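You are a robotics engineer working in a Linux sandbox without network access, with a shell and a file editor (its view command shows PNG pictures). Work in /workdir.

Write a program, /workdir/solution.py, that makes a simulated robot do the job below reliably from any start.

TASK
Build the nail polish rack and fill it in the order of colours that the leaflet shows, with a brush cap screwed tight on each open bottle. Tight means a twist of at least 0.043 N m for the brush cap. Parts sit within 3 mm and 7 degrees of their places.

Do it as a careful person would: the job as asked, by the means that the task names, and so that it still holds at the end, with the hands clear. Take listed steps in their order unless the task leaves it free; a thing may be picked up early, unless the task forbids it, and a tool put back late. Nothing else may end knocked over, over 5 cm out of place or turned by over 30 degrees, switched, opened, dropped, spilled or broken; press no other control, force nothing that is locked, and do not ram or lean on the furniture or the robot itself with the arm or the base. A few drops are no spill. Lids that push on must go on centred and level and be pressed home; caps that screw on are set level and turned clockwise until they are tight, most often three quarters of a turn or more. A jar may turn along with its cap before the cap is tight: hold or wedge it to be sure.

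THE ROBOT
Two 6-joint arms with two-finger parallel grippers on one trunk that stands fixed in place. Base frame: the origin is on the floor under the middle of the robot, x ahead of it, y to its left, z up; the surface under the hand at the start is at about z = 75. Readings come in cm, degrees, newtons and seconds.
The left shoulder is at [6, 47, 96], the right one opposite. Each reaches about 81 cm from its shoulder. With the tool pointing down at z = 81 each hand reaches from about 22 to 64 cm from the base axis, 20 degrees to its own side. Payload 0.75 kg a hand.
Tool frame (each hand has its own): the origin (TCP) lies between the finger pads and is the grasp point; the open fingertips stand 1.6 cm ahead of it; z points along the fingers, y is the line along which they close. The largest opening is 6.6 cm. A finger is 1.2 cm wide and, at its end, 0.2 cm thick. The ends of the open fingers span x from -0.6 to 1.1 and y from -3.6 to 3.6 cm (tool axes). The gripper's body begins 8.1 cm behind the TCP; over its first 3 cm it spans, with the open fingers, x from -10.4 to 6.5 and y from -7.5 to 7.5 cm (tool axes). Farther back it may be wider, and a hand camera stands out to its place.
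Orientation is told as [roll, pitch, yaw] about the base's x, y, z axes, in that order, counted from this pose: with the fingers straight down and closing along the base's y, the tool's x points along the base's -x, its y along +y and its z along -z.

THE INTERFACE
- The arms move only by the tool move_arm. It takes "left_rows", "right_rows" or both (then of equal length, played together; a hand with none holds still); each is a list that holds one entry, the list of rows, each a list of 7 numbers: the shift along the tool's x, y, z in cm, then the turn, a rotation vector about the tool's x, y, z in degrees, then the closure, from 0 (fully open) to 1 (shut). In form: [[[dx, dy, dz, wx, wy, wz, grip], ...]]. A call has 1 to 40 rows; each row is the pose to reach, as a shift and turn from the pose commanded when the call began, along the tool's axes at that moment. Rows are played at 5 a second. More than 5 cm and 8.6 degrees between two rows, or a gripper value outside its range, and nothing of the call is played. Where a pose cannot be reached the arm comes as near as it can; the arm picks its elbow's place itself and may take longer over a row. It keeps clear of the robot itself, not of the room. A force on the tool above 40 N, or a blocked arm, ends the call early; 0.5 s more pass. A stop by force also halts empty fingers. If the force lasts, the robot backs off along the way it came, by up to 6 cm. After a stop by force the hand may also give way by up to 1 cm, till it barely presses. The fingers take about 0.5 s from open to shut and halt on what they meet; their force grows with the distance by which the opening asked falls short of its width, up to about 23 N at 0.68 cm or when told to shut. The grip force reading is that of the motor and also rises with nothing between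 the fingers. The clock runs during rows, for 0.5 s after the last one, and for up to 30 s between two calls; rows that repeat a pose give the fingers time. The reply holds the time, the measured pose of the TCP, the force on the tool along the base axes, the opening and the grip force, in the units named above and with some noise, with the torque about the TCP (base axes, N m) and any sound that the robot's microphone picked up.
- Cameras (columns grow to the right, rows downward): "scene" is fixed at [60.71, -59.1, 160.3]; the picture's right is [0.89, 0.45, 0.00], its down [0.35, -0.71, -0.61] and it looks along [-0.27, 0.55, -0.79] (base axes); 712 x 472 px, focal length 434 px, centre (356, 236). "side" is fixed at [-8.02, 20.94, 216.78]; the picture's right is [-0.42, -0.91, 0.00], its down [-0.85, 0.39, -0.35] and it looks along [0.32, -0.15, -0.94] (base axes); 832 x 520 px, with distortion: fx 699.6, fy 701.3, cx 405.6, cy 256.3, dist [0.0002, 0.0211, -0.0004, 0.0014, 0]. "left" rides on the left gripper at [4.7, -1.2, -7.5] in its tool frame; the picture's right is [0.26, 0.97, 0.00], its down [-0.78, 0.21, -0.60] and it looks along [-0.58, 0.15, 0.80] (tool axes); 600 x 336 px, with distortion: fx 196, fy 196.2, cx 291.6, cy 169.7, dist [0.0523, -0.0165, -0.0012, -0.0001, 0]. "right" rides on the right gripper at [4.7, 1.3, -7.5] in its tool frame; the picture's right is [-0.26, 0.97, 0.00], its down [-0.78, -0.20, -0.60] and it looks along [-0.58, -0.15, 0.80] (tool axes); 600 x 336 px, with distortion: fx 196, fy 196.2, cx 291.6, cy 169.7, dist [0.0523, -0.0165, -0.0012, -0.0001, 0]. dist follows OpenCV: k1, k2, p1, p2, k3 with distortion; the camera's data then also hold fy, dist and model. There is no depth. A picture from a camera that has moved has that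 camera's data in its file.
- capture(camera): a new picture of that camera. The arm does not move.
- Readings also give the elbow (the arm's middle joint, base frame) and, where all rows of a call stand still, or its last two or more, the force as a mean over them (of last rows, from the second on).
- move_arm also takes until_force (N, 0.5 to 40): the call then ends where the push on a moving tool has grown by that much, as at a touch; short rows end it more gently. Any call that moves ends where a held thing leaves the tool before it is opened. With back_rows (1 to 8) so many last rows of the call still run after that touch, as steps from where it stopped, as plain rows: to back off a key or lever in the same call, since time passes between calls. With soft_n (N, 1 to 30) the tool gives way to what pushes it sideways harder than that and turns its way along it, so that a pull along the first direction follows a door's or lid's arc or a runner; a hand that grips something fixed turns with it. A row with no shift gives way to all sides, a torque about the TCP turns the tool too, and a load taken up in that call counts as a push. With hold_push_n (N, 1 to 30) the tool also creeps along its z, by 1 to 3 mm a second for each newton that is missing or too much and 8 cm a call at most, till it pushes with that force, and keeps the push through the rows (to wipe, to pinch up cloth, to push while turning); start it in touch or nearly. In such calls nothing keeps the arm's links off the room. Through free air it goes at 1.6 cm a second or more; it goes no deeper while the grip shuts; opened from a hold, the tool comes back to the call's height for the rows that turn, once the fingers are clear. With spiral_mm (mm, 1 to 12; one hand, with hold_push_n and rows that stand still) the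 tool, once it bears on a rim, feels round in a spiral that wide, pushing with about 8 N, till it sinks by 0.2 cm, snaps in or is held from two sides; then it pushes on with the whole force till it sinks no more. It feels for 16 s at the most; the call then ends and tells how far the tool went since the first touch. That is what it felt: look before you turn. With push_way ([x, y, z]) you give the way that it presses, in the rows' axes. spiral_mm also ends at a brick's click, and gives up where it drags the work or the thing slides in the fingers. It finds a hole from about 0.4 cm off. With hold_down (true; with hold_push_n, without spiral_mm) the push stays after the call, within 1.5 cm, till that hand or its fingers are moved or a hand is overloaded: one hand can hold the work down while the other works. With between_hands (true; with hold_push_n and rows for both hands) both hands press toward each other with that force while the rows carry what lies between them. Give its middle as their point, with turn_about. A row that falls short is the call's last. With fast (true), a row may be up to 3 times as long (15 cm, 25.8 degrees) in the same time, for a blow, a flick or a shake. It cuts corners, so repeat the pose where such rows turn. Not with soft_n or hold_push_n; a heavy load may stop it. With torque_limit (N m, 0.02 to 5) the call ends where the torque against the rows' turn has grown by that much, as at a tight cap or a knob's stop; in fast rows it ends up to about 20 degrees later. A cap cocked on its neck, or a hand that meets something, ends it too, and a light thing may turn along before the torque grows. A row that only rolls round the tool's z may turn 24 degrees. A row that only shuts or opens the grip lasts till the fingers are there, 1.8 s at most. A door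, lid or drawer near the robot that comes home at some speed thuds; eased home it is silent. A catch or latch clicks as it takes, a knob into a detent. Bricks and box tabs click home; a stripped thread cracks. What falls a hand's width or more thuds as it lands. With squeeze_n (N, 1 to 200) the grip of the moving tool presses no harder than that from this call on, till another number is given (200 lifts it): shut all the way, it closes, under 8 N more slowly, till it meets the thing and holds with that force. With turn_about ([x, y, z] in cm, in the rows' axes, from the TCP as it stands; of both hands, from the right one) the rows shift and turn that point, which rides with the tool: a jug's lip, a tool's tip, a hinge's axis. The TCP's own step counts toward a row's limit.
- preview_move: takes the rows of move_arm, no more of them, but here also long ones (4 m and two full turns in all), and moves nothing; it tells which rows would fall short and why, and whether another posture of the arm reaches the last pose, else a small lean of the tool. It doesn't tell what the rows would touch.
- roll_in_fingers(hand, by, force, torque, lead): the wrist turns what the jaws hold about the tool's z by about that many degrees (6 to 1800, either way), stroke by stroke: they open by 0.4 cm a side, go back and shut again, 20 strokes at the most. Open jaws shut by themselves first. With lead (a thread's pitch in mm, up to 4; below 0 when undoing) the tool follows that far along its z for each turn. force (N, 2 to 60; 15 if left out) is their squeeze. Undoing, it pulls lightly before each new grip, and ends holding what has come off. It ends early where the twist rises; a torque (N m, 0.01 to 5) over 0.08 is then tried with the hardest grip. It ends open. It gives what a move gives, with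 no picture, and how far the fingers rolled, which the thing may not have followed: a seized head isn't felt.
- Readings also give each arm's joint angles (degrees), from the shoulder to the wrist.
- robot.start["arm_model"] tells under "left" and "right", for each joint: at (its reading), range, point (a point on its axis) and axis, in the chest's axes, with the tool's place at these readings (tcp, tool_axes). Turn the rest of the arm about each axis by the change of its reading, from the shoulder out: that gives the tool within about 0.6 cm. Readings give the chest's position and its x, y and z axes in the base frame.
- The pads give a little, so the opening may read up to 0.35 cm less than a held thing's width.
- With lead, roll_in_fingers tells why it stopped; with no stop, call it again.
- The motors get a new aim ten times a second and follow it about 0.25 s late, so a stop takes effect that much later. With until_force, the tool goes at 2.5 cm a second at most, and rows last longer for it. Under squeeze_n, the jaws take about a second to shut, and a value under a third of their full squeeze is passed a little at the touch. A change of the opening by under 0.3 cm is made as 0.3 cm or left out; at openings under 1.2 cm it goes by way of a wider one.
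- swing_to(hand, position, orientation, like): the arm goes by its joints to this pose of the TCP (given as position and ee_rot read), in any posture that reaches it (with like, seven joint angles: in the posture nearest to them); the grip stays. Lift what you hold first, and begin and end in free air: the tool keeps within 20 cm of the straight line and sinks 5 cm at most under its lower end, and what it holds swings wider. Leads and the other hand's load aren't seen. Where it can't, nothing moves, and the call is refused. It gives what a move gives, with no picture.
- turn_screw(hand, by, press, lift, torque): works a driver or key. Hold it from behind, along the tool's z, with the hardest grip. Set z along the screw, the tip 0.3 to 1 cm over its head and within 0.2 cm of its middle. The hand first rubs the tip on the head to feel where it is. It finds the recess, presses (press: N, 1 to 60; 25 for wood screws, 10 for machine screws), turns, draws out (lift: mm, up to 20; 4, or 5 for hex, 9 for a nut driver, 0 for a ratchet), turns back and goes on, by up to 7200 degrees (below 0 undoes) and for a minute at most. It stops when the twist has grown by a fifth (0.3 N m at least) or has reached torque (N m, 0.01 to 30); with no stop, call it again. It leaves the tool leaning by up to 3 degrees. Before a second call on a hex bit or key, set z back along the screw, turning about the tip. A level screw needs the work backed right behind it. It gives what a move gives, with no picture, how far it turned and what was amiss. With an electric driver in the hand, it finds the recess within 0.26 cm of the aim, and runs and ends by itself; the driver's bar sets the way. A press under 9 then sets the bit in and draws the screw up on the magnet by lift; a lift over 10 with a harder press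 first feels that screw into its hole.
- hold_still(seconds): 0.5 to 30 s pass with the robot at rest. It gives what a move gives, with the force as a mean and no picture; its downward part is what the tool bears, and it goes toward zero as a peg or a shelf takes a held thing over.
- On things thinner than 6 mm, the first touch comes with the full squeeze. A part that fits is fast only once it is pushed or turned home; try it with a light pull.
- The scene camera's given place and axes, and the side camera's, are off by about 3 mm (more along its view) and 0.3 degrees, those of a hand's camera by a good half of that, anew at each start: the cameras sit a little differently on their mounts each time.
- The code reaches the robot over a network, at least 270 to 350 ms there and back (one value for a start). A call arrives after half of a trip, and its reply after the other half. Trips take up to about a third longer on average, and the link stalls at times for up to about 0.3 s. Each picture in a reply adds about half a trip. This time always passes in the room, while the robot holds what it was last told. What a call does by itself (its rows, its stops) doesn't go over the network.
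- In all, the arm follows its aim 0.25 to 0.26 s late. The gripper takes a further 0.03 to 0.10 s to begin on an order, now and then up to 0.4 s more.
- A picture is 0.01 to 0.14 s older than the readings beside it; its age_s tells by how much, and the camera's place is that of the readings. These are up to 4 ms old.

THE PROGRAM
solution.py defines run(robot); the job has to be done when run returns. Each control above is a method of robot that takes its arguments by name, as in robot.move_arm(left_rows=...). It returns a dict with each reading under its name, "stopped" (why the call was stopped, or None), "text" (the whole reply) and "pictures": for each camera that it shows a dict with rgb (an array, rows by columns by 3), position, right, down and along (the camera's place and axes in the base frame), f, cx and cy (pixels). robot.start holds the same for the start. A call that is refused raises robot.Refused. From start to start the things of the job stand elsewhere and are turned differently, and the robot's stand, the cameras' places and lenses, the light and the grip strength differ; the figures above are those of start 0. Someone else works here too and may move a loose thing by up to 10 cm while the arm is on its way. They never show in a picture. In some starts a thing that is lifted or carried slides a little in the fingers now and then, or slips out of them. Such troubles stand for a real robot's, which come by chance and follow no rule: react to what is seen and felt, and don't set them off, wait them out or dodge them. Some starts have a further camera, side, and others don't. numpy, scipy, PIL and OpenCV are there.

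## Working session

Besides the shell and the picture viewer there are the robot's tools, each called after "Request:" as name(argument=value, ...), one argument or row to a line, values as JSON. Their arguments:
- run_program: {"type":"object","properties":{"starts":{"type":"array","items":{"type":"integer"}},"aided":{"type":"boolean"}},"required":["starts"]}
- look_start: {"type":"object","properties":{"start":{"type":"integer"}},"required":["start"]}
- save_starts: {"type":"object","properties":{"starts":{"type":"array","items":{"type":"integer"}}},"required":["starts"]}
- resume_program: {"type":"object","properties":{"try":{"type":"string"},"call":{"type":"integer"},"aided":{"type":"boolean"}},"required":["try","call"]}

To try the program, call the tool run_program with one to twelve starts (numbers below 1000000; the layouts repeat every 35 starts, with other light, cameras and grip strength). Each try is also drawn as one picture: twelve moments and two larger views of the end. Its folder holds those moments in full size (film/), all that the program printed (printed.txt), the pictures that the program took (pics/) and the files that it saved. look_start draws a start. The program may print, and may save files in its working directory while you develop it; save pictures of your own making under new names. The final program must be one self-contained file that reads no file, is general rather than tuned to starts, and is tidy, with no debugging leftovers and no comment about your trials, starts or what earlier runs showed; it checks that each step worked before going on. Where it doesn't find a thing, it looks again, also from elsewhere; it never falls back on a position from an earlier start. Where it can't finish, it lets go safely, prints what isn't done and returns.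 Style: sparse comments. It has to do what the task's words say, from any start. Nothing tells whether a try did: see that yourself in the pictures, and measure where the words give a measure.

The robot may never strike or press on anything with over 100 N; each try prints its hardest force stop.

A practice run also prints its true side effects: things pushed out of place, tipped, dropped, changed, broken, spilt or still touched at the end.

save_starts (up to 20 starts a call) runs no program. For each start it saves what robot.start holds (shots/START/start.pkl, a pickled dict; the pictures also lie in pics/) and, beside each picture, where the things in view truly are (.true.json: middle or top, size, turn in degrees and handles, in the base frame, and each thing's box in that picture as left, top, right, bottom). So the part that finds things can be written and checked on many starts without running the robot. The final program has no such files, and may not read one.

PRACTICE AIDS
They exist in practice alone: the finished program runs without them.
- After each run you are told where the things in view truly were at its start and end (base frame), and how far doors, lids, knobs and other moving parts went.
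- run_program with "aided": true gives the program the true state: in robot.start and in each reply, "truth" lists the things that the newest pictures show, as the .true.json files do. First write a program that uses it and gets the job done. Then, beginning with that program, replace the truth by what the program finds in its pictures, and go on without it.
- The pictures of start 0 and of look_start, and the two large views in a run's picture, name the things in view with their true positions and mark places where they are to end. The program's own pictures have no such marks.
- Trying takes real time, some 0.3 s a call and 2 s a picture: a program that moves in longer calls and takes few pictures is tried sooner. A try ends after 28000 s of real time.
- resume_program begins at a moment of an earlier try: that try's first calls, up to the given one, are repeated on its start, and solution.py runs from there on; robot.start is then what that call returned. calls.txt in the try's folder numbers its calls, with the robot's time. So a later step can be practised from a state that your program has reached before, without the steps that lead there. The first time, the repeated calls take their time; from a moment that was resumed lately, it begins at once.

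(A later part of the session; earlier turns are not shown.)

Request:
run_program(
  starts=[23,24,25,27,28,29,30,31,32,33,34,13],
  aided=true,
)

```text
start 23: the program ran to its end; ended at 1660 s after 752 calls; force stops 0; side effects: none; picture: runs/041_start23/film.png
truly, at the start (base frame, cm): polish rack base middle [42.1, 7.0, 75.7], turned -3.0 degrees; stepped side middle [36.9, 24.5, 80.1], turned -90.0 degrees; stepped side middle [52.1, 24.5, 80.1], turned -90.0 degrees; pocket tier middle [35.0, 39.5, 76.4], turned -90.0 degrees; pocket tier middle [41.5, 45.8, 76.4], turned -96.0 degrees; pocket tier middle [54.7, 43.0, 76.4], turned -142.0 degrees; polish bottle middle [49.6, -11.0, 79.1], turned -75.0 degrees; polish bottle middle [44.6, -12.4, 79.1], turned 176.0 degrees; polish bottle middle [42.7, -19.5, 79.1], turned 156.0 degrees; polish bottle middle [65.1, -23.9, 76.3], turned 166.0 degrees; polish bottle middle [32.4, -31.5, 78.0], turned 25.0 degrees; polish bottle middle [31.6, -43.0, 76.3], turned -26.0 degrees; polish bottle middle [26.5, -25.2, 76.3], turned -81.0 degrees; polish bottle middle [39.7, -13.1, 78.0], turned -43.0 degrees; polish bottle middle [34.3, -11.6, 78.0], turned -21.0 degrees; brush cap middle [59.2, -7.6, 75.9], turned 142.0 degrees
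truly, at the end (base frame, cm): polish rack base middle [35.3, 1.3, 75.7], turned -2.0 degrees; stepped side middle [43.5, 2.3, 79.9], turned -2.0 degrees; stepped side middle [27.1, 2.8, 79.9], turned -2.0 degrees; pocket tier middle [35.4, 2.6, 81.1], turned 178.0 degrees; pocket tier middle [35.2, -2.2, 78.5], turned -1.0 degrees; pocket tier middle [35.4, 7.2, 83.7], turned -2.0 degrees; polish bottle middle [30.4, -2.0, 81.6], turned 90.0 degrees; polish bottle middle [35.2, -2.2, 81.6], turned -179.0 degrees; polish bottle middle [40.0, -2.3, 81.6], turned -1.0 degrees; polish bottle middle [30.5, 2.7, 84.2], turned 89.0 degrees; polish bottle middle [35.5, 3.2, 83.5], turned 88.0 degrees; polish bottle middle [40.1, 2.4, 84.2], turned 179.0 degrees; polish bottle middle [30.6, 7.4, 85.7], turned 88.0 degrees; polish bottle middle [35.5, 7.3, 85.7], turned 88.0 degrees; polish bottle middle [40.3, 7.0, 85.7], turned 89.0 degrees; brush cap middle [35.5, 2.1, 85.6], turned -10.0 degrees
uble: there is no room to set the cap down.
Trouble: there is no room to set the cap down.
Trouble: there is no room to set the cap down.
Trouble: there is no room to set the cap down.
Trouble: there is no room to set the cap down.
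Trouble: there is no room to set the cap down.
Trouble: there is no room to set the cap down.
Trouble: there is no room to set the cap down.
Trouble: there is no room to set the cap down.
Trouble: there is no room to set the cap down.
Trouble: there is no room to set the cap down.
Trouble: there is no room to set the cap down.
Trouble: there is no room to set the cap down.
Trouble: there is no room to set the cap down.
Trouble: there is no room to set the cap down.
Trouble: there is no room to set the cap down.
Trouble: there is no room to set the cap down.
Trouble: there is no room to set the cap down.
Trouble: there is no room to set the cap down.
Trouble: there is no room to set the cap down.
Trouble: there is no room to set the cap down.
Trouble: there is no room to set the cap down.
Trouble: there is no room to set the cap down.
Trouble: there is no room to set the cap down.
Trouble: there is no room to set the cap down.
Trouble: there is no room to set the cap down.
Trouble: there is no room to set the cap down.
Trouble: there is no room to set the cap down.
Trouble: there is no room to set the cap down.
Trouble: there is no room to set the cap down.
Trouble: there is no room to set the cap down.
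Trouble: there is no room to set the cap down.
Trouble: there is no room to set the cap down.
Trouble: there is no room to set the cap down.
Trouble: there is no room to set the cap down.
Trouble: there is no room to set the cap down.
Trouble: there is no room to set the cap down.
Trouble: there is no room to set the cap down.
Trouble: there is no room to set the cap down.
Trouble: there is no room to set the cap down.
Trouble: there is no room to set the cap down.
Trouble: there is no room to set the cap down.
Trouble: there is no room to set the cap down.
Trouble: there is no room to set the cap down.
Trouble: there is no room to set the cap down.
Trouble: there is no room to set the cap down.
Trouble: there is no room to set the cap down.
Trouble: there is no room to set the cap down.
Trouble: there is no room to set the cap down.
Trouble: there is no room to set the cap down.
DONE ['the teal bottle has no tight cap', 'the purple bottle has no tight cap', 'the pink bottle has no tight cap', 'the brown bottle has no tight cap']

start 24: the simulator could not run this start; take another

start 25: the program ran to its end; ended at 2355 s after 1022 calls; force stops 0; side effects: none; picture: runs/041_start25/film.png
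truly, at the start (base frame, cm): polish rack base middle [44.5, -3.7, 75.7], turned -98.0 degrees; stepped side middle [37.0, 15.9, 80.1], turned -90.0 degrees; stepped side middle [52.2, 16.0, 80.1], turned -90.0 degrees; pocket tier middle [36.9, 35.1, 76.4], turned 97.0 degrees; pocket tier middle [44.0, 31.0, 76.4], turned -90.0 degrees; pocket tier middle [60.7, 27.5, 76.3], turned 159.0 degrees; polish bottle middle [65.0, -37.2, 76.3], turned -84.0 degrees; polish bottle middle [54.4, -42.7, 79.1], turned -82.0 degrees; polish bottle middle [37.6, -31.8, 79.1], turned -61.0 degrees; polish bottle middle [52.3, -47.3, 79.1], turned -106.0 degrees; polish bottle middle [35.6, -18.7, 77.6], turned 30.0 degrees; polish bottle middle [43.9, -40.9, 79.1], turned -164.0 degrees; polish bottle middle [31.7, -29.9, 78.0], turned -169.0 degrees; polish bottle middle [31.8, -48.3, 78.0], turned 138.0 degrees; polish bottle middle [35.6, -40.2, 78.0], turned 4.0 degrees; brush cap middle [48.3, -19.0, 75.9], turned -45.0 degrees
truly, at the end (base frame, cm): polish rack base middle [35.7, 0.4, 75.7], turned -178.0 degrees; stepped side middle [43.9, -0.6, 79.9], turned -178.0 degrees; stepped side middle [27.5, -1.1, 79.9], turned -178.0 degrees; pocket tier middle [35.7, -0.8, 81.1], turned 1.0 degrees; pocket tier middle [35.6, 3.8, 78.5], turned -178.0 degrees; pocket tier middle [35.8, -5.6, 83.7], turned -178.0 degrees; polish bottle middle [40.4, 4.0, 81.6], turned -177.0 degrees; polish bottle middle [35.6, 3.9, 81.6], turned 92.0 degrees; polish bottle middle [30.9, 3.6, 81.6], turned 1.0 degrees; polish bottle middle [40.6, -0.7, 84.2], turned 91.0 degrees; polish bottle middle [35.7, -0.8, 83.1], turned 179.0 degrees; polish bottle middle [30.9, -1.0, 84.2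], turned 91.0 degrees; polish bottle middle [40.6, -5.4, 85.7], turned -88.0 degrees; polish bottle middle [35.8, -5.6, 85.7], turned -180.0 degrees; polish bottle middle [31.0, -5.7, 85.7], turned 179.0 degrees; brush cap middle [35.8, -5.6, 87.5], turned 77.0 degrees
Trouble: the blue bottle cannot be made out in the fingers.
Trouble: the blue bottle cannot be made out in the fingers.
Trouble: the cap is not where it was.
Trouble: the cap is not where it was.
Trouble: the cap is not where it was.
Trouble: the cap is not where it was.
DONE []

start 27: the program ran to its end; ended at 1971 s after 892 calls; force stops 0; side effects: none; picture: runs/041_start27/film.png
truly, at the start (base frame, cm): polish rack base middle [47.3, 12.2, 75.7], turned -75.0 degrees; stepped side middle [38.3, 30.0, 80.1], turned -86.0 degrees; stepped side middle [53.4, 31.1, 80.1], turned -86.0 degrees; pocket tier middle [35.3, 44.9, 76.4], turned -86.0 degrees; pocket tier middle [44.3, 45.5, 76.4], turned -86.0 degrees; pocket tier middle [55.9, 43.1, 76.4], turned 86.0 degrees; polish bottle middle [46.4, -11.7, 79.1], turned -62.0 degrees; polish bottle middle [38.9, -5.8, 79.1], turned 109.0 degrees; polish bottle middle [33.5, -19.5, 79.1], turned -90.0 degrees; polish bottle middle [36.4, -33.2, 79.1], turned -129.0 degrees; polish bottle middle [43.6, -29.5, 78.0], turned -80.0 degrees; polish bottle middle [45.8, -20.6, 79.1], turned -144.0 degrees; polish bottle middle [51.4, -19.2, 78.0], turned -45.0 degrees; polish bottle middle [31.4, -6.2, 78.0], turned -3.0 degrees; polish bottle middle [26.4, -32.2, 76.3], turned -158.0 degrees; brush cap middle [59.5, -6.0, 76.5], turned 35.0 degrees
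truly, at the end (base frame, cm): polish rack base middle [35.5, 6.5, 75.7], turned -4.0 degrees; stepped side middle [27.4, 8.3, 79.9], turned -4.0 degrees; stepped side middle [43.7, 7.1, 79.9], turned -4.0 degrees; pocket tier middle [35.8, 12.4, 83.7], turned 175.0 degrees; pocket tier middle [35.5, 7.7, 81.1], turned -5.0 degrees; pocket tier middle [35.2, 3.0, 78.5], turned 176.0 degrees; polish bottle middle [30.4, 3.3, 81.6], turned 175.0 degrees; polish bottle middle [35.2, 3.0, 81.6], turned 85.0 degrees; polish bottle middle [40.0, 2.6, 81.6], turned -4.0 degrees; polish bottle middle [30.8, 8.1, 84.2], turned 175.0 degrees; polish bottle middle [35.5, 7.8, 83.1], turned -97.0 degrees; polish bottle middle [40.3, 7.3, 84.2], turned -5.0 degrees; polish bottle middle [31.0, 12.8, 85.7], turned -97.0 degrees; polish bottle middle [35.8, 12.4, 85.7], turned -5.0 degrees; polish bottle middle [40.6, 12.0, 85.7], turned -94.0 degrees; brush cap middle [31.0, 12.8, 87.5], turned -82.0 degrees
Trouble: the yellow bottle has slid in the fingers.
DONE []

start 28: the program ran to its end; ended at 2144 s after 880 calls; force stops 0; side effects: none; picture: runs/041_start28/film.png
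truly, at the start (base frame, cm): polish rack base middle [43.8, -5.3, 75.7], turned -92.0 degrees; stepped side middle [31.2, 11.8, 80.1], turned -90.0 degrees; stepped side middle [46.4, 11.9, 80.1], turned -90.0 degrees; pocket tier middle [29.8, 31.8, 76.4], turned -96.0 degrees; pocket tier middle [38.2, 26.8, 76.4], turned -90.0 degrees; pocket tier middle [56.4, 28.5, 76.3], turned 150.0 degrees; polish bottle middle [44.6, -44.0, 79.1], turned 107.0 degrees; polish bottle middle [33.4, -20.4, 76.3], turned -180.0 degrees; polish bottle middle [49.3, -45.5, 79.1], turned 27.0 degrees; polish bottle middle [48.3, -38.3, 79.1], turned 151.0 degrees; polish bottle middle [28.3, -34.6, 78.0], turned -19.0 degrees; polish bottle middle [29.7, -42.1, 79.1], turned 47.0 degrees; polish bottle middle [24.7, -50.6, 78.0], turned 8.0 degrees; polish bottle middle [31.0, -55.2, 77.7], turned 146.0 degrees; polish bottle middle [44.9, -27.0, 78.0], turned 118.0 degrees; brush cap middle [53.2, -30.3, 76.5], turned -135.0 degrees
truly, at the end (base frame, cm): polish rack base middle [30.4, -4.0, 75.7], turned -103.0 degrees; stepped side middle [29.7, -12.3, 79.9], turned -103.0 degrees; stepped side middle [33.5, 3.6, 79.9], turned -103.0 degrees; pocket tier middle [27.0, -3.3, 78.5], turned -103.0 degrees; pocket tier middle [36.1, -5.5, 83.7], turned -104.0 degrees; pocket tier middle [31.6, -4.4, 81.1], turned 76.0 degrees; polish bottle middle [28.1, 1.5, 81.6], turned 77.0 degrees; polish bottle middle [27.0, -3.3, 81.6], turned 78.0 degrees; polish bottle middle [26.0, -7.9, 81.6], turned -14.0 degrees; polish bottle middle [32.7, 0.4, 84.2], turned 76.0 degrees; polish bottle middle [31.6, -4.3, 83.1], turned 74.0 degrees; polish bottle middle [30.5, -9.0, 84.2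], turned 166.0 degrees; polish bottle middle [37.2, -0.9, 85.7], turned 165.0 degrees; polish bottle middle [36.1, -5.6, 85.7], turned -15.0 degrees; polish bottle middle [35.0, -10.2, 85.7], turned -103.0 degrees; brush cap middle [53.0, -30.1, 76.5], turned 142.0 degrees
Trouble: the cap is not where it was.
Trouble: the cap is not where it was.
Trouble: the cap is not where it was.
Trouble: the cap is not where it was.
Trouble: the cap cannot be taken.
Trouble: the cap cannot be taken.
Trouble: the cap cannot be taken.
Trouble: the cap cannot be taken.
Trouble: the cap cannot be taken.
Trouble: the cap cannot be taken.
Trouble: the cap cannot be taken.
Trouble: the cap cannot be taken.
Trouble: the cap cannot be taken.
Trouble: the cap cannot be taken.
Trouble: the cap cannot be taken.
Trouble: the cap cannot be taken.
Trouble: the cap cannot be taken.
Trouble: the cap cannot be taken.
Trouble: the cap cannot be taken.
Trouble: the cap cannot be taken.
Trouble: the cap cannot be taken.
Trouble: the cap cannot be taken.
DONE ['the brown bottle has no tight cap']

start 29: the program ran to its end; ended at 2745 s after 1107 calls; force stops 0; side effects: none; picture: runs/041_start29/film.png
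truly, at the start (base frame, cm): polish rack base middle [44.0, 4.4, 75.7], turned -88.0 degrees; stepped side middle [32.4, 19.8, 80.1], turned -87.0 degrees; stepped side middle [47.5, 20.6, 80.1], turned -87.0 degrees; pocket tier middle [31.2, 37.1, 76.4], turned 95.0 degrees; pocket tier middle [38.7, 35.2, 76.4], turned -87.0 degrees; pocket tier middle [52.7, 39.0, 76.4], turned -16.0 degrees; polish bottle middle [59.0, -44.7, 76.3], turned 63.0 degrees; polish bottle middle [36.6, -37.2, 79.1], turned -96.0 degrees; polish bottle middle [39.9, -16.3, 79.1], turned 72.0 degrees; polish bottle middle [35.1, -19.1, 79.1], turned -176.0 degrees; polish bottle middle [21.0, -31.8, 76.3], turned -108.0 degrees; polish bottle middle [30.4, -26.4, 79.1], turned 135.0 degrees; polish bottle middle [30.8, -41.5, 78.0], turned -54.0 degrees; polish bottle middle [30.3, -16.7, 78.0], turned -46.0 degrees; polish bottle middle [48.4, -41.1, 78.0], turned -78.0 degrees; brush cap middle [57.0, -16.3, 75.9], turned 18.0 degrees
truly, at the end (base frame, cm): polish rack base middle [31.5, 4.0, 75.7], turned -100.0 degrees; stepped side middle [31.3, -4.3, 79.9], turned -100.0 degrees; stepped side middle [34.1, 11.8, 79.9], turned -100.0 degrees; pocket tier middle [28.0, 4.5, 78.5], turned -100.0 degrees; pocket tier middle [32.7, 3.8, 81.1], turned 80.0 degrees; pocket tier middle [37.3, 3.0, 83.7], turned 81.0 degrees; polish bottle middle [28.8, 9.3, 81.6], turned -100.0 degrees; polish bottle middle [28.0, 4.5, 81.6], turned -9.0 degrees; polish bottle middle [27.2, -0.2, 81.6], turned -99.0 degrees; polish bottle middle [33.6, 8.6, 84.2], turned -100.0 degrees; polish bottle middle [32.7, 3.8, 83.1], turned 78.0 degrees; polish bottle middle [31.9, -0.9, 84.2],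 turned 80.0 degrees; polish bottle middle [38.2, 7.8, 85.7], turned -100.0 degrees; polish bottle middle [37.3, 3.0, 85.7], turned -102.0 degrees; polish bottle middle [37.2, -2.6, 86.2], turned 3.0 degrees; brush cap middle [38.0, -3.8, 87.3], turned 45.0 degrees
Trouble: the red bottle is not where it was.
Trouble: the red bottle is not where it was.
Trouble: the cap is not where it was.
Trouble: the cap cannot be taken.
Trouble: the cap cannot be taken.
Trouble: the cap cannot be taken.
Trouble: the cap cannot be taken.
Trouble: the cap cannot be taken.
Trouble: the cap cannot be taken.
Trouble: the cap cannot be taken.
Trouble: the cap cannot be taken.
Trouble: the cap cannot be taken.
Trouble: the cap cannot be taken.
Trouble: the cap cannot be taken.
Trouble: the cap cannot be taken.
Trouble: the cap cannot be taken.
Trouble: the cap cannot be taken.
Trouble: the cap cannot be taken.
Trouble: the cap cannot be taken.
Trouble: the cap cannot be taken.
Trouble: the cap cannot be taken.
Trouble: the cap cannot be taken.
Trouble: the cap cannot be taken.
Trouble: the cap cannot be taken.
Trouble: the cap cannot be taken.
Trouble: the cap cannot be taken.
Trouble: the cap cannot be taken.
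Trouble: the cap cannot be taken.
Trouble: the cap cannot be taken.
Trouble: the cap cannot be taken.
Trouble: the cap cannot be taken.
Trouble: the cap cannot be taken.
DONE ['the brown bottle is not in its place', 'the brown bottle has no tight cap']

start 30: the program ran to its end; ended at 2915 s after 1283 calls; force stops 0; side effects: none; picture: runs/041_start30/film.png
truly, at the start (base frame, cm): polish rack base middle [43.1, -2.8, 75.7], turned 2.0 degrees; stepped side middle [38.8, 15.9, 80.1], turned -91.0 degrees; stepped side middle [54.0, 15.8, 80.1], turned -91.0 degrees; pocket tier middle [36.5, 28.6, 76.4], turned -93.0 degrees; pocket tier middle [46.0, 30.8, 76.4], turned -91.0 degrees; pocket tier middle [57.9, 29.4, 76.4], turned 110.0 degrees; polish bottle middle [45.3, -27.9, 79.1], turned -169.0 degrees; polish bottle middle [31.8, -20.7, 79.1], turned -125.0 degrees; polish bottle middle [52.6, -40.6, 79.1], turned -178.0 degrees; polish bottle middle [30.9, -53.8, 76.3], turned -87.0 degrees; polish bottle middle [46.3, -48.4, 78.0], turned 94.0 degrees; polish bottle middle [39.9, -27.7, 79.1], turned 139.0 degrees; polish bottle middle [36.9, -49.9, 77.7], turned -46.0 degrees; polish bottle middle [51.1, -34.3, 78.0], turned 90.0 degrees; polish bottle middle [33.8, -32.6, 78.0], turned 35.0 degrees; brush cap middle [60.3, -19.4, 75.9], turned 32.0 degrees
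truly, at the end (base frame, cm): polish rack base middle [35.3, -0.7, 75.7], turned 2.0 degrees; stepped side middle [43.4, 0.8, 79.9], turned 2.0 degrees; stepped side middle [27.1, 0.2, 79.9], turned 2.0 degrees; pocket tier middle [35.5, -4.2, 78.5], turned -178.0 degrees; pocket tier middle [35.1, 5.2, 83.7], turned 2.0 degrees; pocket tier middle [35.3, 0.5, 81.1], turned -178.0 degrees; polish bottle middle [30.7, -4.4, 81.6], turned 4.0 degrees; polish bottle middle [35.5, -4.2, 81.6], turned -178.0 degrees; polish bottle middle [40.3, -4.0, 81.6], turned -88.0 degrees; polish bottle middle [30.5, 0.2, 84.2], turned -88.0 degrees; polish bottle middle [35.4, 0.5, 83.1], turned 92.0 degrees; polish bottle middle [40.2, 0.7, 84.2], turned -178.0 degrees; polish bottle middle [30.3, 5.1, 85.7], turned 2.0 degrees; polish bottle middle [35.1, 5.3, 85.7], turned 90.0 degrees; polish bottle middle [39.9, 5.4, 85.7], turned 1.0 degrees; brush cap middle [35.1, 5.3, 87.5], turned -133.0 degrees
Trouble: the cap cannot be made out in the fingers.
Trouble: the cap has slipped out of the fingers.
Trouble: the cap is not where it was.
Trouble: the cap is not where it was.
Trouble: the cap is not where it was.
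Trouble: the cap is not where it was.
Trouble: the cap is not where it was.
Trouble: the cap cannot be taken.
Trouble: the cap cannot be taken.
Trouble: the cap cannot be taken.
Trouble: the cap cannot be taken.
Trouble: the cap cannot be taken.
Trouble: the teal bottle cannot be made out in the fingers.
Trouble: the teal bottle is not where it was.
Trouble: the teal bottle cannot be made out in the fingers.
Trouble: the teal bottle does not come to rest.
Trouble: the teal bottle does not come to rest.
Trouble: the teal bottle does not come to rest.
Trouble: the orange bottle has moved.
Trouble: the teal bottle has slid in the fingers.
Trouble: the cap cannot be taken.
Trouble: the cap cannot be taken.
Trouble: the cap cannot be taken.
Trouble: the cap cannot be taken.
Trouble: the cap cannot be taken.
Trouble: the cap cannot be taken.
Trouble: the cap cannot be taken.
Trouble: the cap cannot be taken.
Trouble: the cap cannot be taken.
Trouble: the cap cannot be taken.
Trouble: the cap cannot be taken.
Trouble: the cap cannot be taken.
Trouble: the cap cannot be taken.
Trouble: the cap cannot be taken.
Trouble: the cap cannot be taken.
Trouble: the cap cannot be taken.
Trouble: the cap cannot be taken.
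Trouble: the cap cannot be taken.
Trouble: the cap cannot be taken.
Trouble: the cap cannot be taken.
Trouble: the cap cannot be taken.
Trouble: the cap cannot be taken.
Trouble: the cap cannot be taken.
Trouble: the cap cannot be taken.
DONE ['the teal bottle has no tight cap', 'the purple bottle has no tight cap']

start 31: the program ran to its end; ended at 3849 s after 1754 calls; force stops 8, the hardest at 40 N; side effects: none; picture: runs/041_start31/film.png
truly, at the start (base frame, cm): polish rack base middle [45.1, -2.4, 75.7], turned -84.0 degrees; stepped side middle [33.3, 14.6, 80.1], turned -90.0 degrees; stepped side middle [48.5, 14.7, 80.1], turned -90.0 degrees; pocket tier middle [31.3, 29.6, 76.4], turned -90.0 degrees; pocket tier middle [40.3, 29.6, 76.4], turned -90.0 degrees; pocket tier middle [57.4, 32.7, 76.3], turned -145.0 degrees; polish bottle middle [59.4, -36.9, 76.3], turned -76.0 degrees; polish bottle middle [43.9, -41.5, 79.1], turned 18.0 degrees; polish bottle middle [34.8, -28.0, 79.1], turned -119.0 degrees; polish bottle middle [36.6, -47.5, 79.1], turned -47.0 degrees; polish bottle middle [43.0, -22.0, 78.0], turned -114.0 degrees; polish bottle middle [26.9, -28.7, 79.1], turned 21.0 degrees; polish bottle middle [21.5, -33.2, 76.3], turned -36.0 degrees; polish bottle middle [27.0, -17.0, 76.3], turned -164.0 degrees; polish bottle middle [49.3, -35.0, 78.0], turned 75.0 degrees; brush cap middle [51.3, -18.0, 75.9], turned 72.0 degrees
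truly, at the end (base frame, cm): polish rack base middle [31.0, -0.9, 75.7], turned -103.0 degrees; stepped side middle [30.3, -9.2, 79.9], turned -103.0 degrees; stepped side middle [34.1, 6.8, 79.9], turned -103.0 degrees; pocket tier middle [32.2, -1.2, 81.1], turned -103.0 degrees; pocket tier middle [27.6, -0.2, 78.5], turned -103.0 degrees; pocket tier middle [36.7, -2.3, 83.7], turned 77.0 degrees; polish bottle middle [28.7, 4.5, 81.6], turned -13.0 degrees; polish bottle middle [27.7, -0.1, 81.6], turned 166.0 degrees; polish bottle middle [26.6, -4.9, 81.6], turned -103.0 degrees; polish bottle middle [33.2, 3.5, 84.2], turned 77.0 degrees; polish bottle middle [32.2, -1.2, 83.1], turned -16.0 degrees; polish bottle middle [31.0, -5.9, 84.2], turned -103.0 degrees; polish bottle middle [38.6, 2.1, 85.7], turned 167.0 degrees; polish bottle middle [36.7, -2.3, 85.7], turned 170.0 degrees; polish bottle middle [35.7, -6.9, 85.7], turned 167.0 degrees; brush cap middle [40.1, 1.7, 86.8], turned 87.0 degrees
Trouble: the base has moved.
Trouble: the cap is not where it was.
Trouble: the cap is not where it was.
Trouble: the cap is not where it was.
Trouble: the cap is not where it was.
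Trouble: the cap is not where it was.
Trouble: the cap is not where it was.
Trouble: the cap is not where it was.
Trouble: the cap is not where it was.
Trouble: the cap is not where it was.
Trouble: the cap is not where it was.
Trouble: the cap is not where it was.
Trouble: there is no free way.
Trouble: the cap is not where it was.
Trouble: the cap is not where it was.
Trouble: the purple bottle is not where it was.
Trouble: the purple bottle is not where it was.
Trouble: the purple bottle does not come to rest.
Trouble: the purple bottle does not come to rest.
Trouble: the purple bottle does not come to rest.
Trouble: the purple bottle does not come to rest.
Trouble: the purple bottle does not come to rest.
Trouble: the purple bottle does not come to rest.
Trouble: the tier does not take the purple bottle.
Trouble: the purple bottle is not where it was.
Trouble: the purple bottle cannot be made out in the fingers.
Trouble: there is no room to set the purple bottle down.
Trouble: there is no room to set the purple bottle down.
Trouble: there is no room to set the purple bottle down.
Trouble: there is no room to set the purple bottle down.
Trouble: there is no room to set the purple bottle down.
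Trouble: there is no room to set the purple bottle down.
Trouble: there is no room to set the purple bottle down.
Trouble: there is no room to set the purple bottle down.
Trouble: there is no room to set the purple bottle down.
Trouble: there is no room to set the purple bottle down.
Trouble: there is no room to set the purple bottle down.
Trouble: there is no room to set the purple bottle down.
Trouble: there is no room to set the purple bottle down.
Trouble: there is no room to set the purple bottle down.
Trouble: there is no room to set the purple bottle down.
Trouble: there is no room to set the purple bottle down.
Trouble: there is no room to set the purple bottle down.
Trouble: there is no room to set the purple bottle down.
Trouble: there is no room to set the purple bottle down.
Trouble: there is no room to set the purple bottle down.
Trouble: there is no room to set the purple bottle down.
DONE ['the purple bottle is not in its place', 'the purple bottle has no tight cap']

start 32: the program ran to its end; ended at 1993 s after 864 calls; force stops 1, the hardest at 40 N; side effects: none; picture: runs/041_start32/film.png
truly, at the start (base frame, cm): polish rack base middle [39.4, 1.1, 75.7], turned -117.0 degrees; stepped side middle [30.7, 20.7, 80.1], turned -89.0 degrees; stepped side middle [45.9, 21.1, 80.1], turned -89.0 degrees; pocket tier middle [30.1, 31.9, 76.4], turned 73.0 degrees; pocket tier middle [41.2, 45.4, 76.4], turned -75.0 degrees; pocket tier middle [49.6, 34.9, 76.4], turned -85.0 degrees; polish bottle middle [41.0, -17.0, 79.1], turned 178.0 degrees; polish bottle middle [39.9, -40.1, 79.1], turned 72.0 degrees; polish bottle middle [29.5, -11.3, 76.3], turned 16.0 degrees; polish bottle middle [53.2, -42.2, 79.1],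 turned -134.0 degrees; polish bottle middle [36.8, -24.4, 78.0], turned 66.0 degrees; polish bottle middle [47.7, -36.0, 79.1], turned -99.0 degrees; polish bottle middle [30.9, -32.4, 78.0], turned 61.0 degrees; polish bottle middle [58.1, -37.0, 76.3], turned 90.0 degrees; polish bottle middle [28.4, -46.6, 76.3], turned -87.0 degrees; brush cap middle [57.5, -21.2, 75.9], turned -171.0 degrees
truly, at the end (base frame, cm): polish rack base middle [31.8, 3.3, 75.7], turned -109.0 degrees; stepped side middle [35.5, 10.7, 79.9], turned -109.0 degrees; stepped side middle [30.3, -4.8, 79.9], turned -109.0 degrees; pocket tier middle [32.9, 3.0, 81.1], turned -109.0 degrees; pocket tier middle [37.4, 1.5, 83.7], turned 71.0 degrees; pocket tier middle [28.5, 4.4, 78.5], turned -109.0 degrees; polish bottle middle [30.1, 8.9, 81.6], turned 71.0 degrees; polish bottle middle [28.5, 4.5, 81.6], turned 161.0 degrees; polish bottle middle [26.9, -0.1, 81.6], turned 70.0 degrees; polish bottle middle [34.4, 7.5, 84.2], turned 161.0 degrees; polish bottle middle [33.0, 3.0, 83.1], turned -19.0 degrees; polish bottle middle [31.4, -1.6, 84.2], turned 161.0 degrees; polish bottle middle [38.9, 6.0, 85.7], turned 160.0 degrees; polish bottle middle [37.4, 1.5, 85.7], turned 70.0 degrees; polish bottle middle [35.8, -3.1, 85.7], turned 160.0 degrees; brush cap middle [27.9, -33.6, 76.5], turned -171.0 degrees
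Trouble: a pose is out of reach.
Trouble: the yellow bottle is not where it was.
Trouble: the cap is not between the fingers.
Trouble: the cap is not where it was.
Trouble: the cap is not where it was.
Trouble: the cap cannot be taken.
Trouble: the cap cannot be taken.
Trouble: the cap cannot be taken.
Trouble: the cap cannot be taken.
Trouble: the cap cannot be taken.
Trouble: the cap cannot be taken.
Trouble: the cap cannot be taken.
Trouble: the cap cannot be taken.
Trouble: the cap cannot be taken.
Trouble: the cap cannot be taken.
Trouble: the cap cannot be taken.
Trouble: the cap cannot be taken.
Trouble: the cap cannot be taken.
Trouble: the cap cannot be taken.
Trouble: the cap cannot be taken.
Trouble: the cap cannot be taken.
Trouble: the cap cannot be taken.
DONE ['the brown bottle has no tight cap']

start 33: the program ran to its end; ended at 2100 s after 970 calls; force stops 0; side effects: none; picture: runs/041_start33/film.png
truly, at the start (base frame, cm): polish rack base middle [38.2, 11.6, 75.7], turned -93.0 degrees; stepped side middle [31.9, 29.5, 80.1], turned -90.0 degrees; stepped side middle [47.1, 29.5, 80.1], turned -90.0 degrees; pocket tier middle [30.0, 44.5, 76.4], turned -90.0 degrees; pocket tier middle [39.0, 44.5, 76.4], turned -90.0 degrees; pocket tier middle [57.4, 38.0, 76.3], turned 0.0 degrees; polish bottle middle [43.9, -32.7, 79.1], turned 56.0 degrees; polish bottle middle [27.0, -11.9, 79.1], turned -86.0 degrees; polish bottle middle [41.1, -8.8, 79.1], turned -97.0 degrees; polish bottle middle [36.4, -1.4, 76.8], turned -30.0 degrees; polish bottle middle [31.9, -12.6, 78.0], turned -46.0 degrees; polish bottle middle [32.8, -40.8, 76.6], turned 2.0 degrees; polish bottle middle [35.3, -27.3, 78.0], turned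 125.0 degrees; polish bottle middle [24.8, -2.9, 76.3], turned -160.0 degrees; polish bottle middle [40.9, -23.6, 78.0], turned -173.0 degrees; brush cap middle [49.6, 1.0, 75.9], turned -144.0 degrees
truly, at the end (base frame, cm): polish rack base middle [32.4, 8.8, 75.7], turned -112.0 degrees; stepped side middle [36.6, 16.0, 79.9], turned -112.0 degrees; stepped side middle [30.4, 0.8, 79.9], turned -112.0 degrees; pocket tier middle [33.5, 8.4, 81.1], turned 68.0 degrees; pocket tier middle [29.1, 10.1, 78.5], turned 68.0 degrees; pocket tier middle [37.9, 6.7, 83.7], turned 67.0 degrees; polish bottle middle [30.9, 14.7, 81.6], turned 158.0 degrees; polish bottle middle [29.1, 10.1, 81.6], turned -110.0 degrees; polish bottle middle [27.4, 5.6, 81.6], turned 68.0 degrees; polish bottle middle [35.4, 12.8, 84.2], turned -23.0 degrees; polish bottle middle [33.5, 8.4, 83.1], turned -25.0 degrees; polish bottle middle [31.7, 4.0, 84.2], turned -113.0 degrees; polish bottle middle [39.7, 11.1, 85.7], turned -115.0 degrees; polish bottle middle [37.9, 6.7, 85.7], turned 156.0 degrees; polish bottle middle [36.1, 2.3, 85.7], turned 157.0 degrees; brush cap middle [33.5, 8.4, 84.9], turned 47.0 degrees
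Trouble: the green bottle has slipped out of the fingers.
Trouble: the cap is not where it was.
Trouble: the cap is not where it was.
DONE []

start 34: the program ran to its end; ended at 2237 s after 1031 calls; force stops 0; side effects: none; picture: runs/041_start34/film.png
truly, at the start (base frame, cm): polish rack base middle [42.7, 4.7, 75.7], turned 177.0 degrees; stepped side middle [36.9, 24.5, 80.1], turned -90.0 degrees; stepped side middle [52.1, 24.5, 80.1], turned -90.0 degrees; pocket tier middle [35.0, 39.5, 76.4], turned -90.0 degrees; pocket tier middle [45.8, 37.4, 76.4], turned -99.0 degrees; pocket tier middle [60.8, 43.9, 76.3], turned -9.0 degrees; polish bottle middle [43.2, -31.7, 79.1], turned 137.0 degrees; polish bottle middle [43.5, -7.3, 76.3], turned 128.0 degrees; polish bottle middle [57.9, -37.8, 79.1], turned 159.0 degrees; polish bottle middle [43.2, -18.1, 79.1], turned 171.0 degrees; polish bottle middle [36.4, -19.2, 78.0], turned 82.0 degrees; polish bottle middle [24.2, -17.5, 76.3], turned -11.0 degrees; polish bottle middle [25.7, -23.5, 76.3], turned 72.0 degrees; polish bottle middle [28.2, -9.8, 77.6], turned 150.0 degrees; polish bottle middle [58.7, -29.4, 78.0], turned -104.0 degrees; brush cap middle [50.6, -11.2, 76.5], turned 98.0 degrees
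truly, at the end (base frame, cm): polish rack base middle [35.1, 1.9, 75.7], turned 178.0 degrees; stepped side middle [43.3, 0.3, 79.9], turned 178.0 degrees; stepped side middle [26.9, 1.0, 79.9], turned 178.0 degrees; pocket tier middle [35.3, 5.3, 78.5], turned 178.0 degrees; pocket tier middle [35.0, 0.7, 81.1], turned -3.0 degrees; pocket tier middle [34.8, -4.0, 83.7], turned -2.0 degrees; polish bottle middle [40.1, 5.1, 81.6], turned -2.0 degrees; polish bottle middle [35.3, 5.4, 81.6], turned -2.0 degrees; polish bottle middle [30.4, 5.5, 81.6], turned 176.0 degrees; polish bottle middle [39.9, 0.4, 84.2], turned 177.0 degrees; polish bottle middle [35.0, 0.7, 83.1], turned 86.0 degrees; polish bottle middle [30.2, 0.9, 84.2], turned -3.0 degrees; polish bottle middle [39.6, -4.2, 85.7], turned -95.0 degrees; polish bottle middle [34.7, -4.6, 85.6], turned -2.0 degrees; polish bottle middle [30.1, -3.7, 85.7], turned -92.0 degrees; brush cap middle [34.7, -6.4, 86.8], turned -36.0 degrees
Trouble: the purple bottle is not between the fingers.
Trouble: the cap is not where it was.
Trouble: the cap is not where it was.
Trouble: the cap is not between the fingers.
Trouble: the cap has slid in the fingers.
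Trouble: there is no room to set the cap down.
Trouble: there is no room to set the cap down.
Trouble: there is no room to set the cap down.
Trouble: there is no room to set the cap down.
Trouble: there is no room to set the cap down.
Trouble: there is no room to set the cap down.
Trouble: there is no room to set the cap down.
Trouble: there is no room to set the cap down.
Trouble: there is no room to set the cap down.
Trouble: there is no room to set the cap down.
Trouble: there is no room to set the cap down.
Trouble: there is no room to set the cap down.
Trouble: there is no room to set the cap down.
Trouble: there is no room to set the cap down.
Trouble: there is no room to set the cap down.
Trouble: there is no room to set the cap down.
Trouble: there is no room to set the cap down.
Trouble: there is no room to set the cap down.
Trouble: there is no room to set the cap down.
Trouble: there is no room to set the cap down.
Trouble: there is no room to set the cap down.
Trouble: there is no room to set the cap down.
Trouble: there is no room to set the cap down.
Trouble: there is no room to set the cap down.
Trouble: there is no room to set the cap down.
Trouble: there is no room to set the cap down.
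Trouble: there is no room to set the cap down.
Trouble: there is no room to set the cap down.
Trouble: there is no room to set the cap down.
Trouble: there is no room to set the cap down.
Trouble: there is no room to set the cap down.
Trouble: there is no room to set the cap down.
Trouble: there is no room to set the cap down.
Trouble: there is no room to set the cap down.
Trouble: there is no room to set the cap down.
Trouble: there is no room to set the cap down.
Trouble: there is no room to set the cap down.
Trouble: there is no room to set the cap down.
Trouble: there is no room to set the cap down.
Trouble: there is no room to set the cap down.
Trouble: there is no room to set the cap down.
DONE ['the pink bottle has no tight cap', 'the brown bottle has no tight cap']

start 13: the program ran to its end; ended at 2621 s after 1119 calls; force stops 0; side effects: none; picture: runs/041_start13/film.png
truly, at the start (base frame, cm): polish rack base middle [53.2, 6.1, 75.7], turned -109.0 degrees; stepped side middle [41.9, 24.5, 80.1], turned -90.0 degrees; stepped side middle [57.1, 24.5, 80.1], turned -90.0 degrees; pocket tier middle [40.0, 39.5, 76.4], turned -90.0 degrees; pocket tier middle [49.0, 39.5, 76.4], turned -90.0 degrees; pocket tier middle [63.1, 40.9, 76.4], turned -121.0 degrees; polish bottle middle [47.8, -29.8, 79.1], turned -61.0 degrees; polish bottle middle [51.4, -10.8, 79.1], turned 74.0 degrees; polish bottle middle [36.7, -28.8, 79.1], turned 8.0 degrees; polish bottle middle [53.3, -43.1, 76.3], turned -153.0 degrees; polish bottle middle [36.2, -14.4, 78.0], turned 122.0 degrees; polish bottle middle [54.2, -24.4, 79.1], turned -111.0 degrees; polish bottle middle [59.3, -37.0, 78.0], turned -95.0 degrees; polish bottle middle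 [63.5, -26.4, 78.0], turned 4.0 degrees; polish bottle middle [57.5, -29.6, 78.0], turned -18.0 degrees; brush cap middle [58.2, -10.6, 76.5], turned -139.0 degrees
truly, at the end (base frame, cm): polish rack base middle [41.1, 3.9, 75.7], turned 68.0 degrees; stepped side middle [37.0, -3.3, 79.9], turned 69.0 degrees; stepped side middle [43.0, 11.9, 79.9], turned 68.0 degrees; pocket tier middle [44.4, 2.5, 78.5], turned -112.0 degrees; pocket tier middle [40.0, 4.3, 81.1], turned 68.0 degrees; pocket tier middle [35.7, 6.0, 83.7], turned -112.0 degrees; polish bottle middle [42.7, -2.0, 81.6], turned -22.0 degrees; polish bottle middle [44.3, 2.5, 81.6], turned 68.0 degrees; polish bottle middle [46.2, 7.0, 81.6], turned -21.0 degrees; polish bottle middle [38.3, -0.1, 84.2], turned -20.0 degrees; polish bottle middle [40.0, 4.3, 83.1], turned -113.0 degrees; polish bottle middle [41.8, 8.8, 84.2], turned -114.0 degrees; polish bottle middle [33.3, 1.7, 85.6], turned 158.0 degrees; polish bottle middle [35.7, 6.0, 85.7], turned 66.0 degrees; polish bottle middle [37.5, 10.5, 85.7], turned -23.0 degrees; brush cap middle [37.5, 10.5, 87.5], turned -173.0 degrees
Trouble: a pose is out of reach.
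Trouble: the cap is not where it was.
Trouble: the cap is missing.
Trouble: the cap is missing.
Trouble: the cap cannot be taken.
Trouble: the cap cannot be taken.
Trouble: the cap cannot be taken.
Trouble: the cap cannot be taken.
Trouble: the cap cannot be taken.
Trouble: the cap cannot be taken.
Trouble: the cap cannot be taken.
Trouble: the cap cannot be taken.
Trouble: the cap cannot be taken.
Trouble: the cap cannot be taken.
Trouble: the cap cannot be taken.
Trouble: the cap cannot be taken.
Trouble: the cap cannot be taken.
Trouble: the cap cannot be taken.
Trouble: the cap cannot be taken.
Trouble: the cap cannot be taken.
Trouble: the cap cannot be taken.
Trouble: the cap cannot be taken.
Trouble: the cap cannot be taken.
Trouble: the cap cannot be taken.
Trouble: the cap cannot be taken.
DONE ['the purple bottle is not in its place', 'the purple bottle has no tight cap']
```

```bash
cd /workdir
for n in 23 34 28; do echo "=== $n"; ./lg 041_start$n 'LEG cap|END cap|TROUBLE|stroke |stopped|slid|brush|sunk.*|rough' 165 | awk '/LEG cap/{f=1} f' | uniq -w 30 | head -42; done
```

```text
=== 23
LEG cap right 3.21 3.21 True w 1.70 tilts 31.34 59.62 [.31 2.9 .39 2.9 ] [35.92 -25.93 76.47] 91.34
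brush [.01 -.05 .49] [.04 -.08 .49]
sunk [.11 -.06 -.01] 1.26 -.01
END cap [.14 -.21 -.08] 2.50 unseen
stroke teal bottle False .66 .30 [-.04 -.05 4.05] 1.75
== ck 603 stroke t=1307 cpu=55
TROUBLE the cap is not where it was 613
LEG cap right 3.68 3.68 True w 1.70 tilts 31.45 59.74 [.18 2.9 .43 2.9 ] [58.64 -8.61 75.84] 91.45
slid inf
TROUBLE the cap has slid in the fingers 642
sunk [.07 -.32 .01] 3.22 .11
LEG cap right 2.36 2.36 True w 1.70 tilts 49.17 37.25 [.28 2.9 .6 2.9 ] [41.61 -29.71 76.38] 86.67
brush [-.01 . .99] [-. -.01 .99]
TROUBLE the cap cannot be made out in the fingers 693
slid .67
sunk [-.1 .18 -.01] .35 .02
LEG cap right 2.64 2.64 True w 1.70 tilts 43.83 44.74 [.26 3.5 .53 2.9 ] [41.3 -28.96 76.37] 88.83
brush [.18 -.16 .75] [.18 -.15 .75]
TROUBLE the cap cannot be made out in the fingers 746
TROUBLE there is no room to set the cap down 746
 #747 stopped: stopped in row 4 (right hand): the force on the tool changed by as much as was asked; the commanded pose now lies on the row's line, as far along as t
=== 34
LEG cap right 2.85 2.85 True w 1.70 tilts 46.25 44.62 [.22 2.9 .35 2.4 ] [43.62 -23.63 76.47] 91.25
brush [-.06 -.04 .68] [-.05 -.05 .68]
sunk [.15 -.17 .3 ] 1.78 .30
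END cap [.35 -.09 .19] 6.14 unseen
TROUBLE the cap is not where it was 724
stroke teal bottle False .68 .34 [-.09 -.05 4.11] 3.03
== ck 742 stroke t=1512 cpu=86
stroke teal bottle False .34 .09 [-.08 -.04 3.86] 3.65
== ck 751 stroke t=1545 cpu=86
 #755 stopped: stopped in row 13 (left hand): the torque grew by the amount asked; the commanded pose is now the measured one
 #756 stopped: stopped in row 3 (left hand): the torque grew by the amount asked; the commanded pose is now the measured one
 #757 stopped: stopped in row 4 (left hand): the torque grew by the amount asked; the commanded pose is now the measured one
stroke teal bottle True .09 -.05 [. .05 3.7 ] .78
== ck 761 stroke t=1566 cpu=87
LEG cap right 4.55 4.55 True w 1.70 tilts 30.74 59.61 [.16 2.9 .6 2.9 ] [58.55 -25.8 76.47] 90.74
brush [-. -.03 .7 ] [.01 -.03 .7 ]
sunk [-.04 -.04 .33] 1.10 .33
END cap [. -.38 .18] 6.74 unseen
stroke purple bottle False .80 .38 [.03 . 4.18] 1.94
== ck 813 stroke t=1695 cpu=99
stroke purple bottle False .38 -.08 [.01 .02 3.73] 1.16
== ck 822 stroke t=1729 cpu=99
 #826 stopped: stopped in row 14 (right hand): the torque grew by the amount asked; the commanded pose is now the measured one
 #827 stopped: stopped in row 4 (right hand): the torque grew by the amount asked; the commanded pose is now the measured one
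 #828 stopped: stopped in row 3 (right hand): the torque grew by the amount asked; the commanded pose is now the measured one
stroke purple bottle True .00 .00 [.06 .28 3.83] 7.60
== ck 832 stroke t=1751 cpu=100
LEG cap right .73 6.02 False w 1.70 tilts 12.46 15.00 [.4 3.5 .37 2.9 ] [51.81 -11.07 76.32] 92.54
sunk [-.18 -.16 -.08] .37 -.07
END cap [-.23 -.1 -.31] 1.52 TRUE [-.12 -.24 .37] tilt 92.0
LEG cap right 2.79 2.79 True w 1.70 tilts 46.50 44.76 [.23 2.9 .6 2.9 ] [32.15 -29.66 76.15] 91.50
brush [-.03 -.04 .63] [-.02 -.04 .63]
sunk [.11 .1 .39] 1.69 .39
END cap [.08 .08 .08] 1.07 TRUE [.02 -.04 -.07] tilt .0
TROUBLE the cap is not where it was 901
LEG cap right 6.09 6.09 True w 1.70 tilts 45.70 37.16 [.09 2.5 .6 2.9 ] [23.74 -6.68 76.7 ] 67.79
TROUBLE the cap is not between the fingers 926
LEG cap right 5.16 10.45 False w 1.70 tilts .59 .00 [-.12 3.5 .35 2.9 ] [58.15 -20.03 76.4 ] 90.59
slid inf
TROUBLE the cap has slid in the fingers 1026
TROUBLE there is no room to set the cap down 1026
 #1027 stopped: stopped in row 12 (right hand): the force on the tool changed by as much as was asked; the commanded pose now lies on the row's line, as far along as
=== 28
LEG cap right 2.93 2.93 True w 1.70 tilts 39.38 52.07 [.27 2.9 .6 2.9 ] [36.23 -41.3 76.48] 91.88
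brush [-.09 -.08 .59] [-.07 -.04 .58]
sunk [-.25 .06 .34] 2.33 .34
END cap [.14 -.1 .34] 12.20 unseen
stroke teal bottle False .78 .56 [.06 .25 4.38] 12.64
== ck 592 stroke t=1289 cpu=61
stroke teal bottle False .56 .42 [.39 .3 4.22] 8.78
== ck 601 stroke t=1326 cpu=61
stroke teal bottle False .42 .16 [-.01 .02 3.93] 1.19
== ck 610 stroke t=1364 cpu=61
stroke teal bottle False .16 -.07 [-.04 .04 3.71] 1.99
== ck 619 stroke t=1400 cpu=62
 #627 stopped: stopped in row 5 (right hand): the torque grew by the amount asked; the commanded pose is now the measured one
 #628 stopped: stopped in row 3 (right hand): the torque grew by the amount asked; the commanded pose is now the measured one
 #629 stopped: stopped in row 3 (right hand): the torque grew by the amount asked; the commanded pose is now the measured one
stroke teal bottle True .00 -.03 [-. -.04 3.75] 1.18
== ck 633 stroke t=1426 cpu=62
LEG cap right 2.93 2.93 True w 1.70 tilts 39.17 51.12 [.25 2.9 .6 2.9 ] [40.48 -35.28 76.45] 91.67
brush [-.78 .44 1.69] [-.66 .36 1.68]
sunk [-.71 .4 1.72] 2.98 1.72
brush [-.01 .1 .54] [-.01 .09 .54]
sunk [-.23 .11 .11] .85 .11
END cap [-.19 .14 -.05] .86 unseen
stroke purple bottle False .55 .44 [-.56 -.25 4.23] 13.12
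== ck 692 stroke t=1555 cpu=65
TROUBLE the cap is not where it was 701
 #712 stopped: stopped in row 26 (right hand): the torque grew by the amount asked; the commanded pose is now the measured one
 #713 stopped: stopped in row 8 (right hand): the torque grew by the amount asked; the commanded pose is now the measured one
 #714 stopped: stopped in row 25 (right hand): the torque grew by the amount asked; the commanded pose is now the measured one
 #715 stopped: stopped in row 4 (right hand): the torque grew by the amount asked; the commanded pose is now the measured one
 #716 stopped: stopped in row 4 (right hand): the torque grew by the amount asked; the commanded pose is now the measured one
stroke purple bottle True 1.00 .24 [.03 -.25 4.02] 11.63
== ck 720 stroke t=1643 cpu=67
TROUBLE the cap is not where it was 744
 #755 stopped: stopped in row 3 (right hand): the torque grew by the amount asked; the commanded pose is now the measured one
 #756 stopped: stopped in row 5 (right hand): the torque grew by the amount asked; the commanded pose is now the measured one
 #757 stopped: stopped in row 3 (right hand): the torque grew by the amount asked; the commanded pose is now the measured one
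TROUBLE the cap is not where it was 761
 #773 stopped: stopped in row 3 (right hand): the torque grew by the amount asked; the commanded pose is now the measured one
 #774 stopped: stopped in row 5 (right hand): the torque grew by the amount asked; the commanded pose is now the measured one
 #775 stopped: stopped in row 3 (right hand): the torque grew by the amount asked; the commanded pose is now the measured one
stroke purple bottle True .00 .03 [-.03 .06 3.76] .17
```

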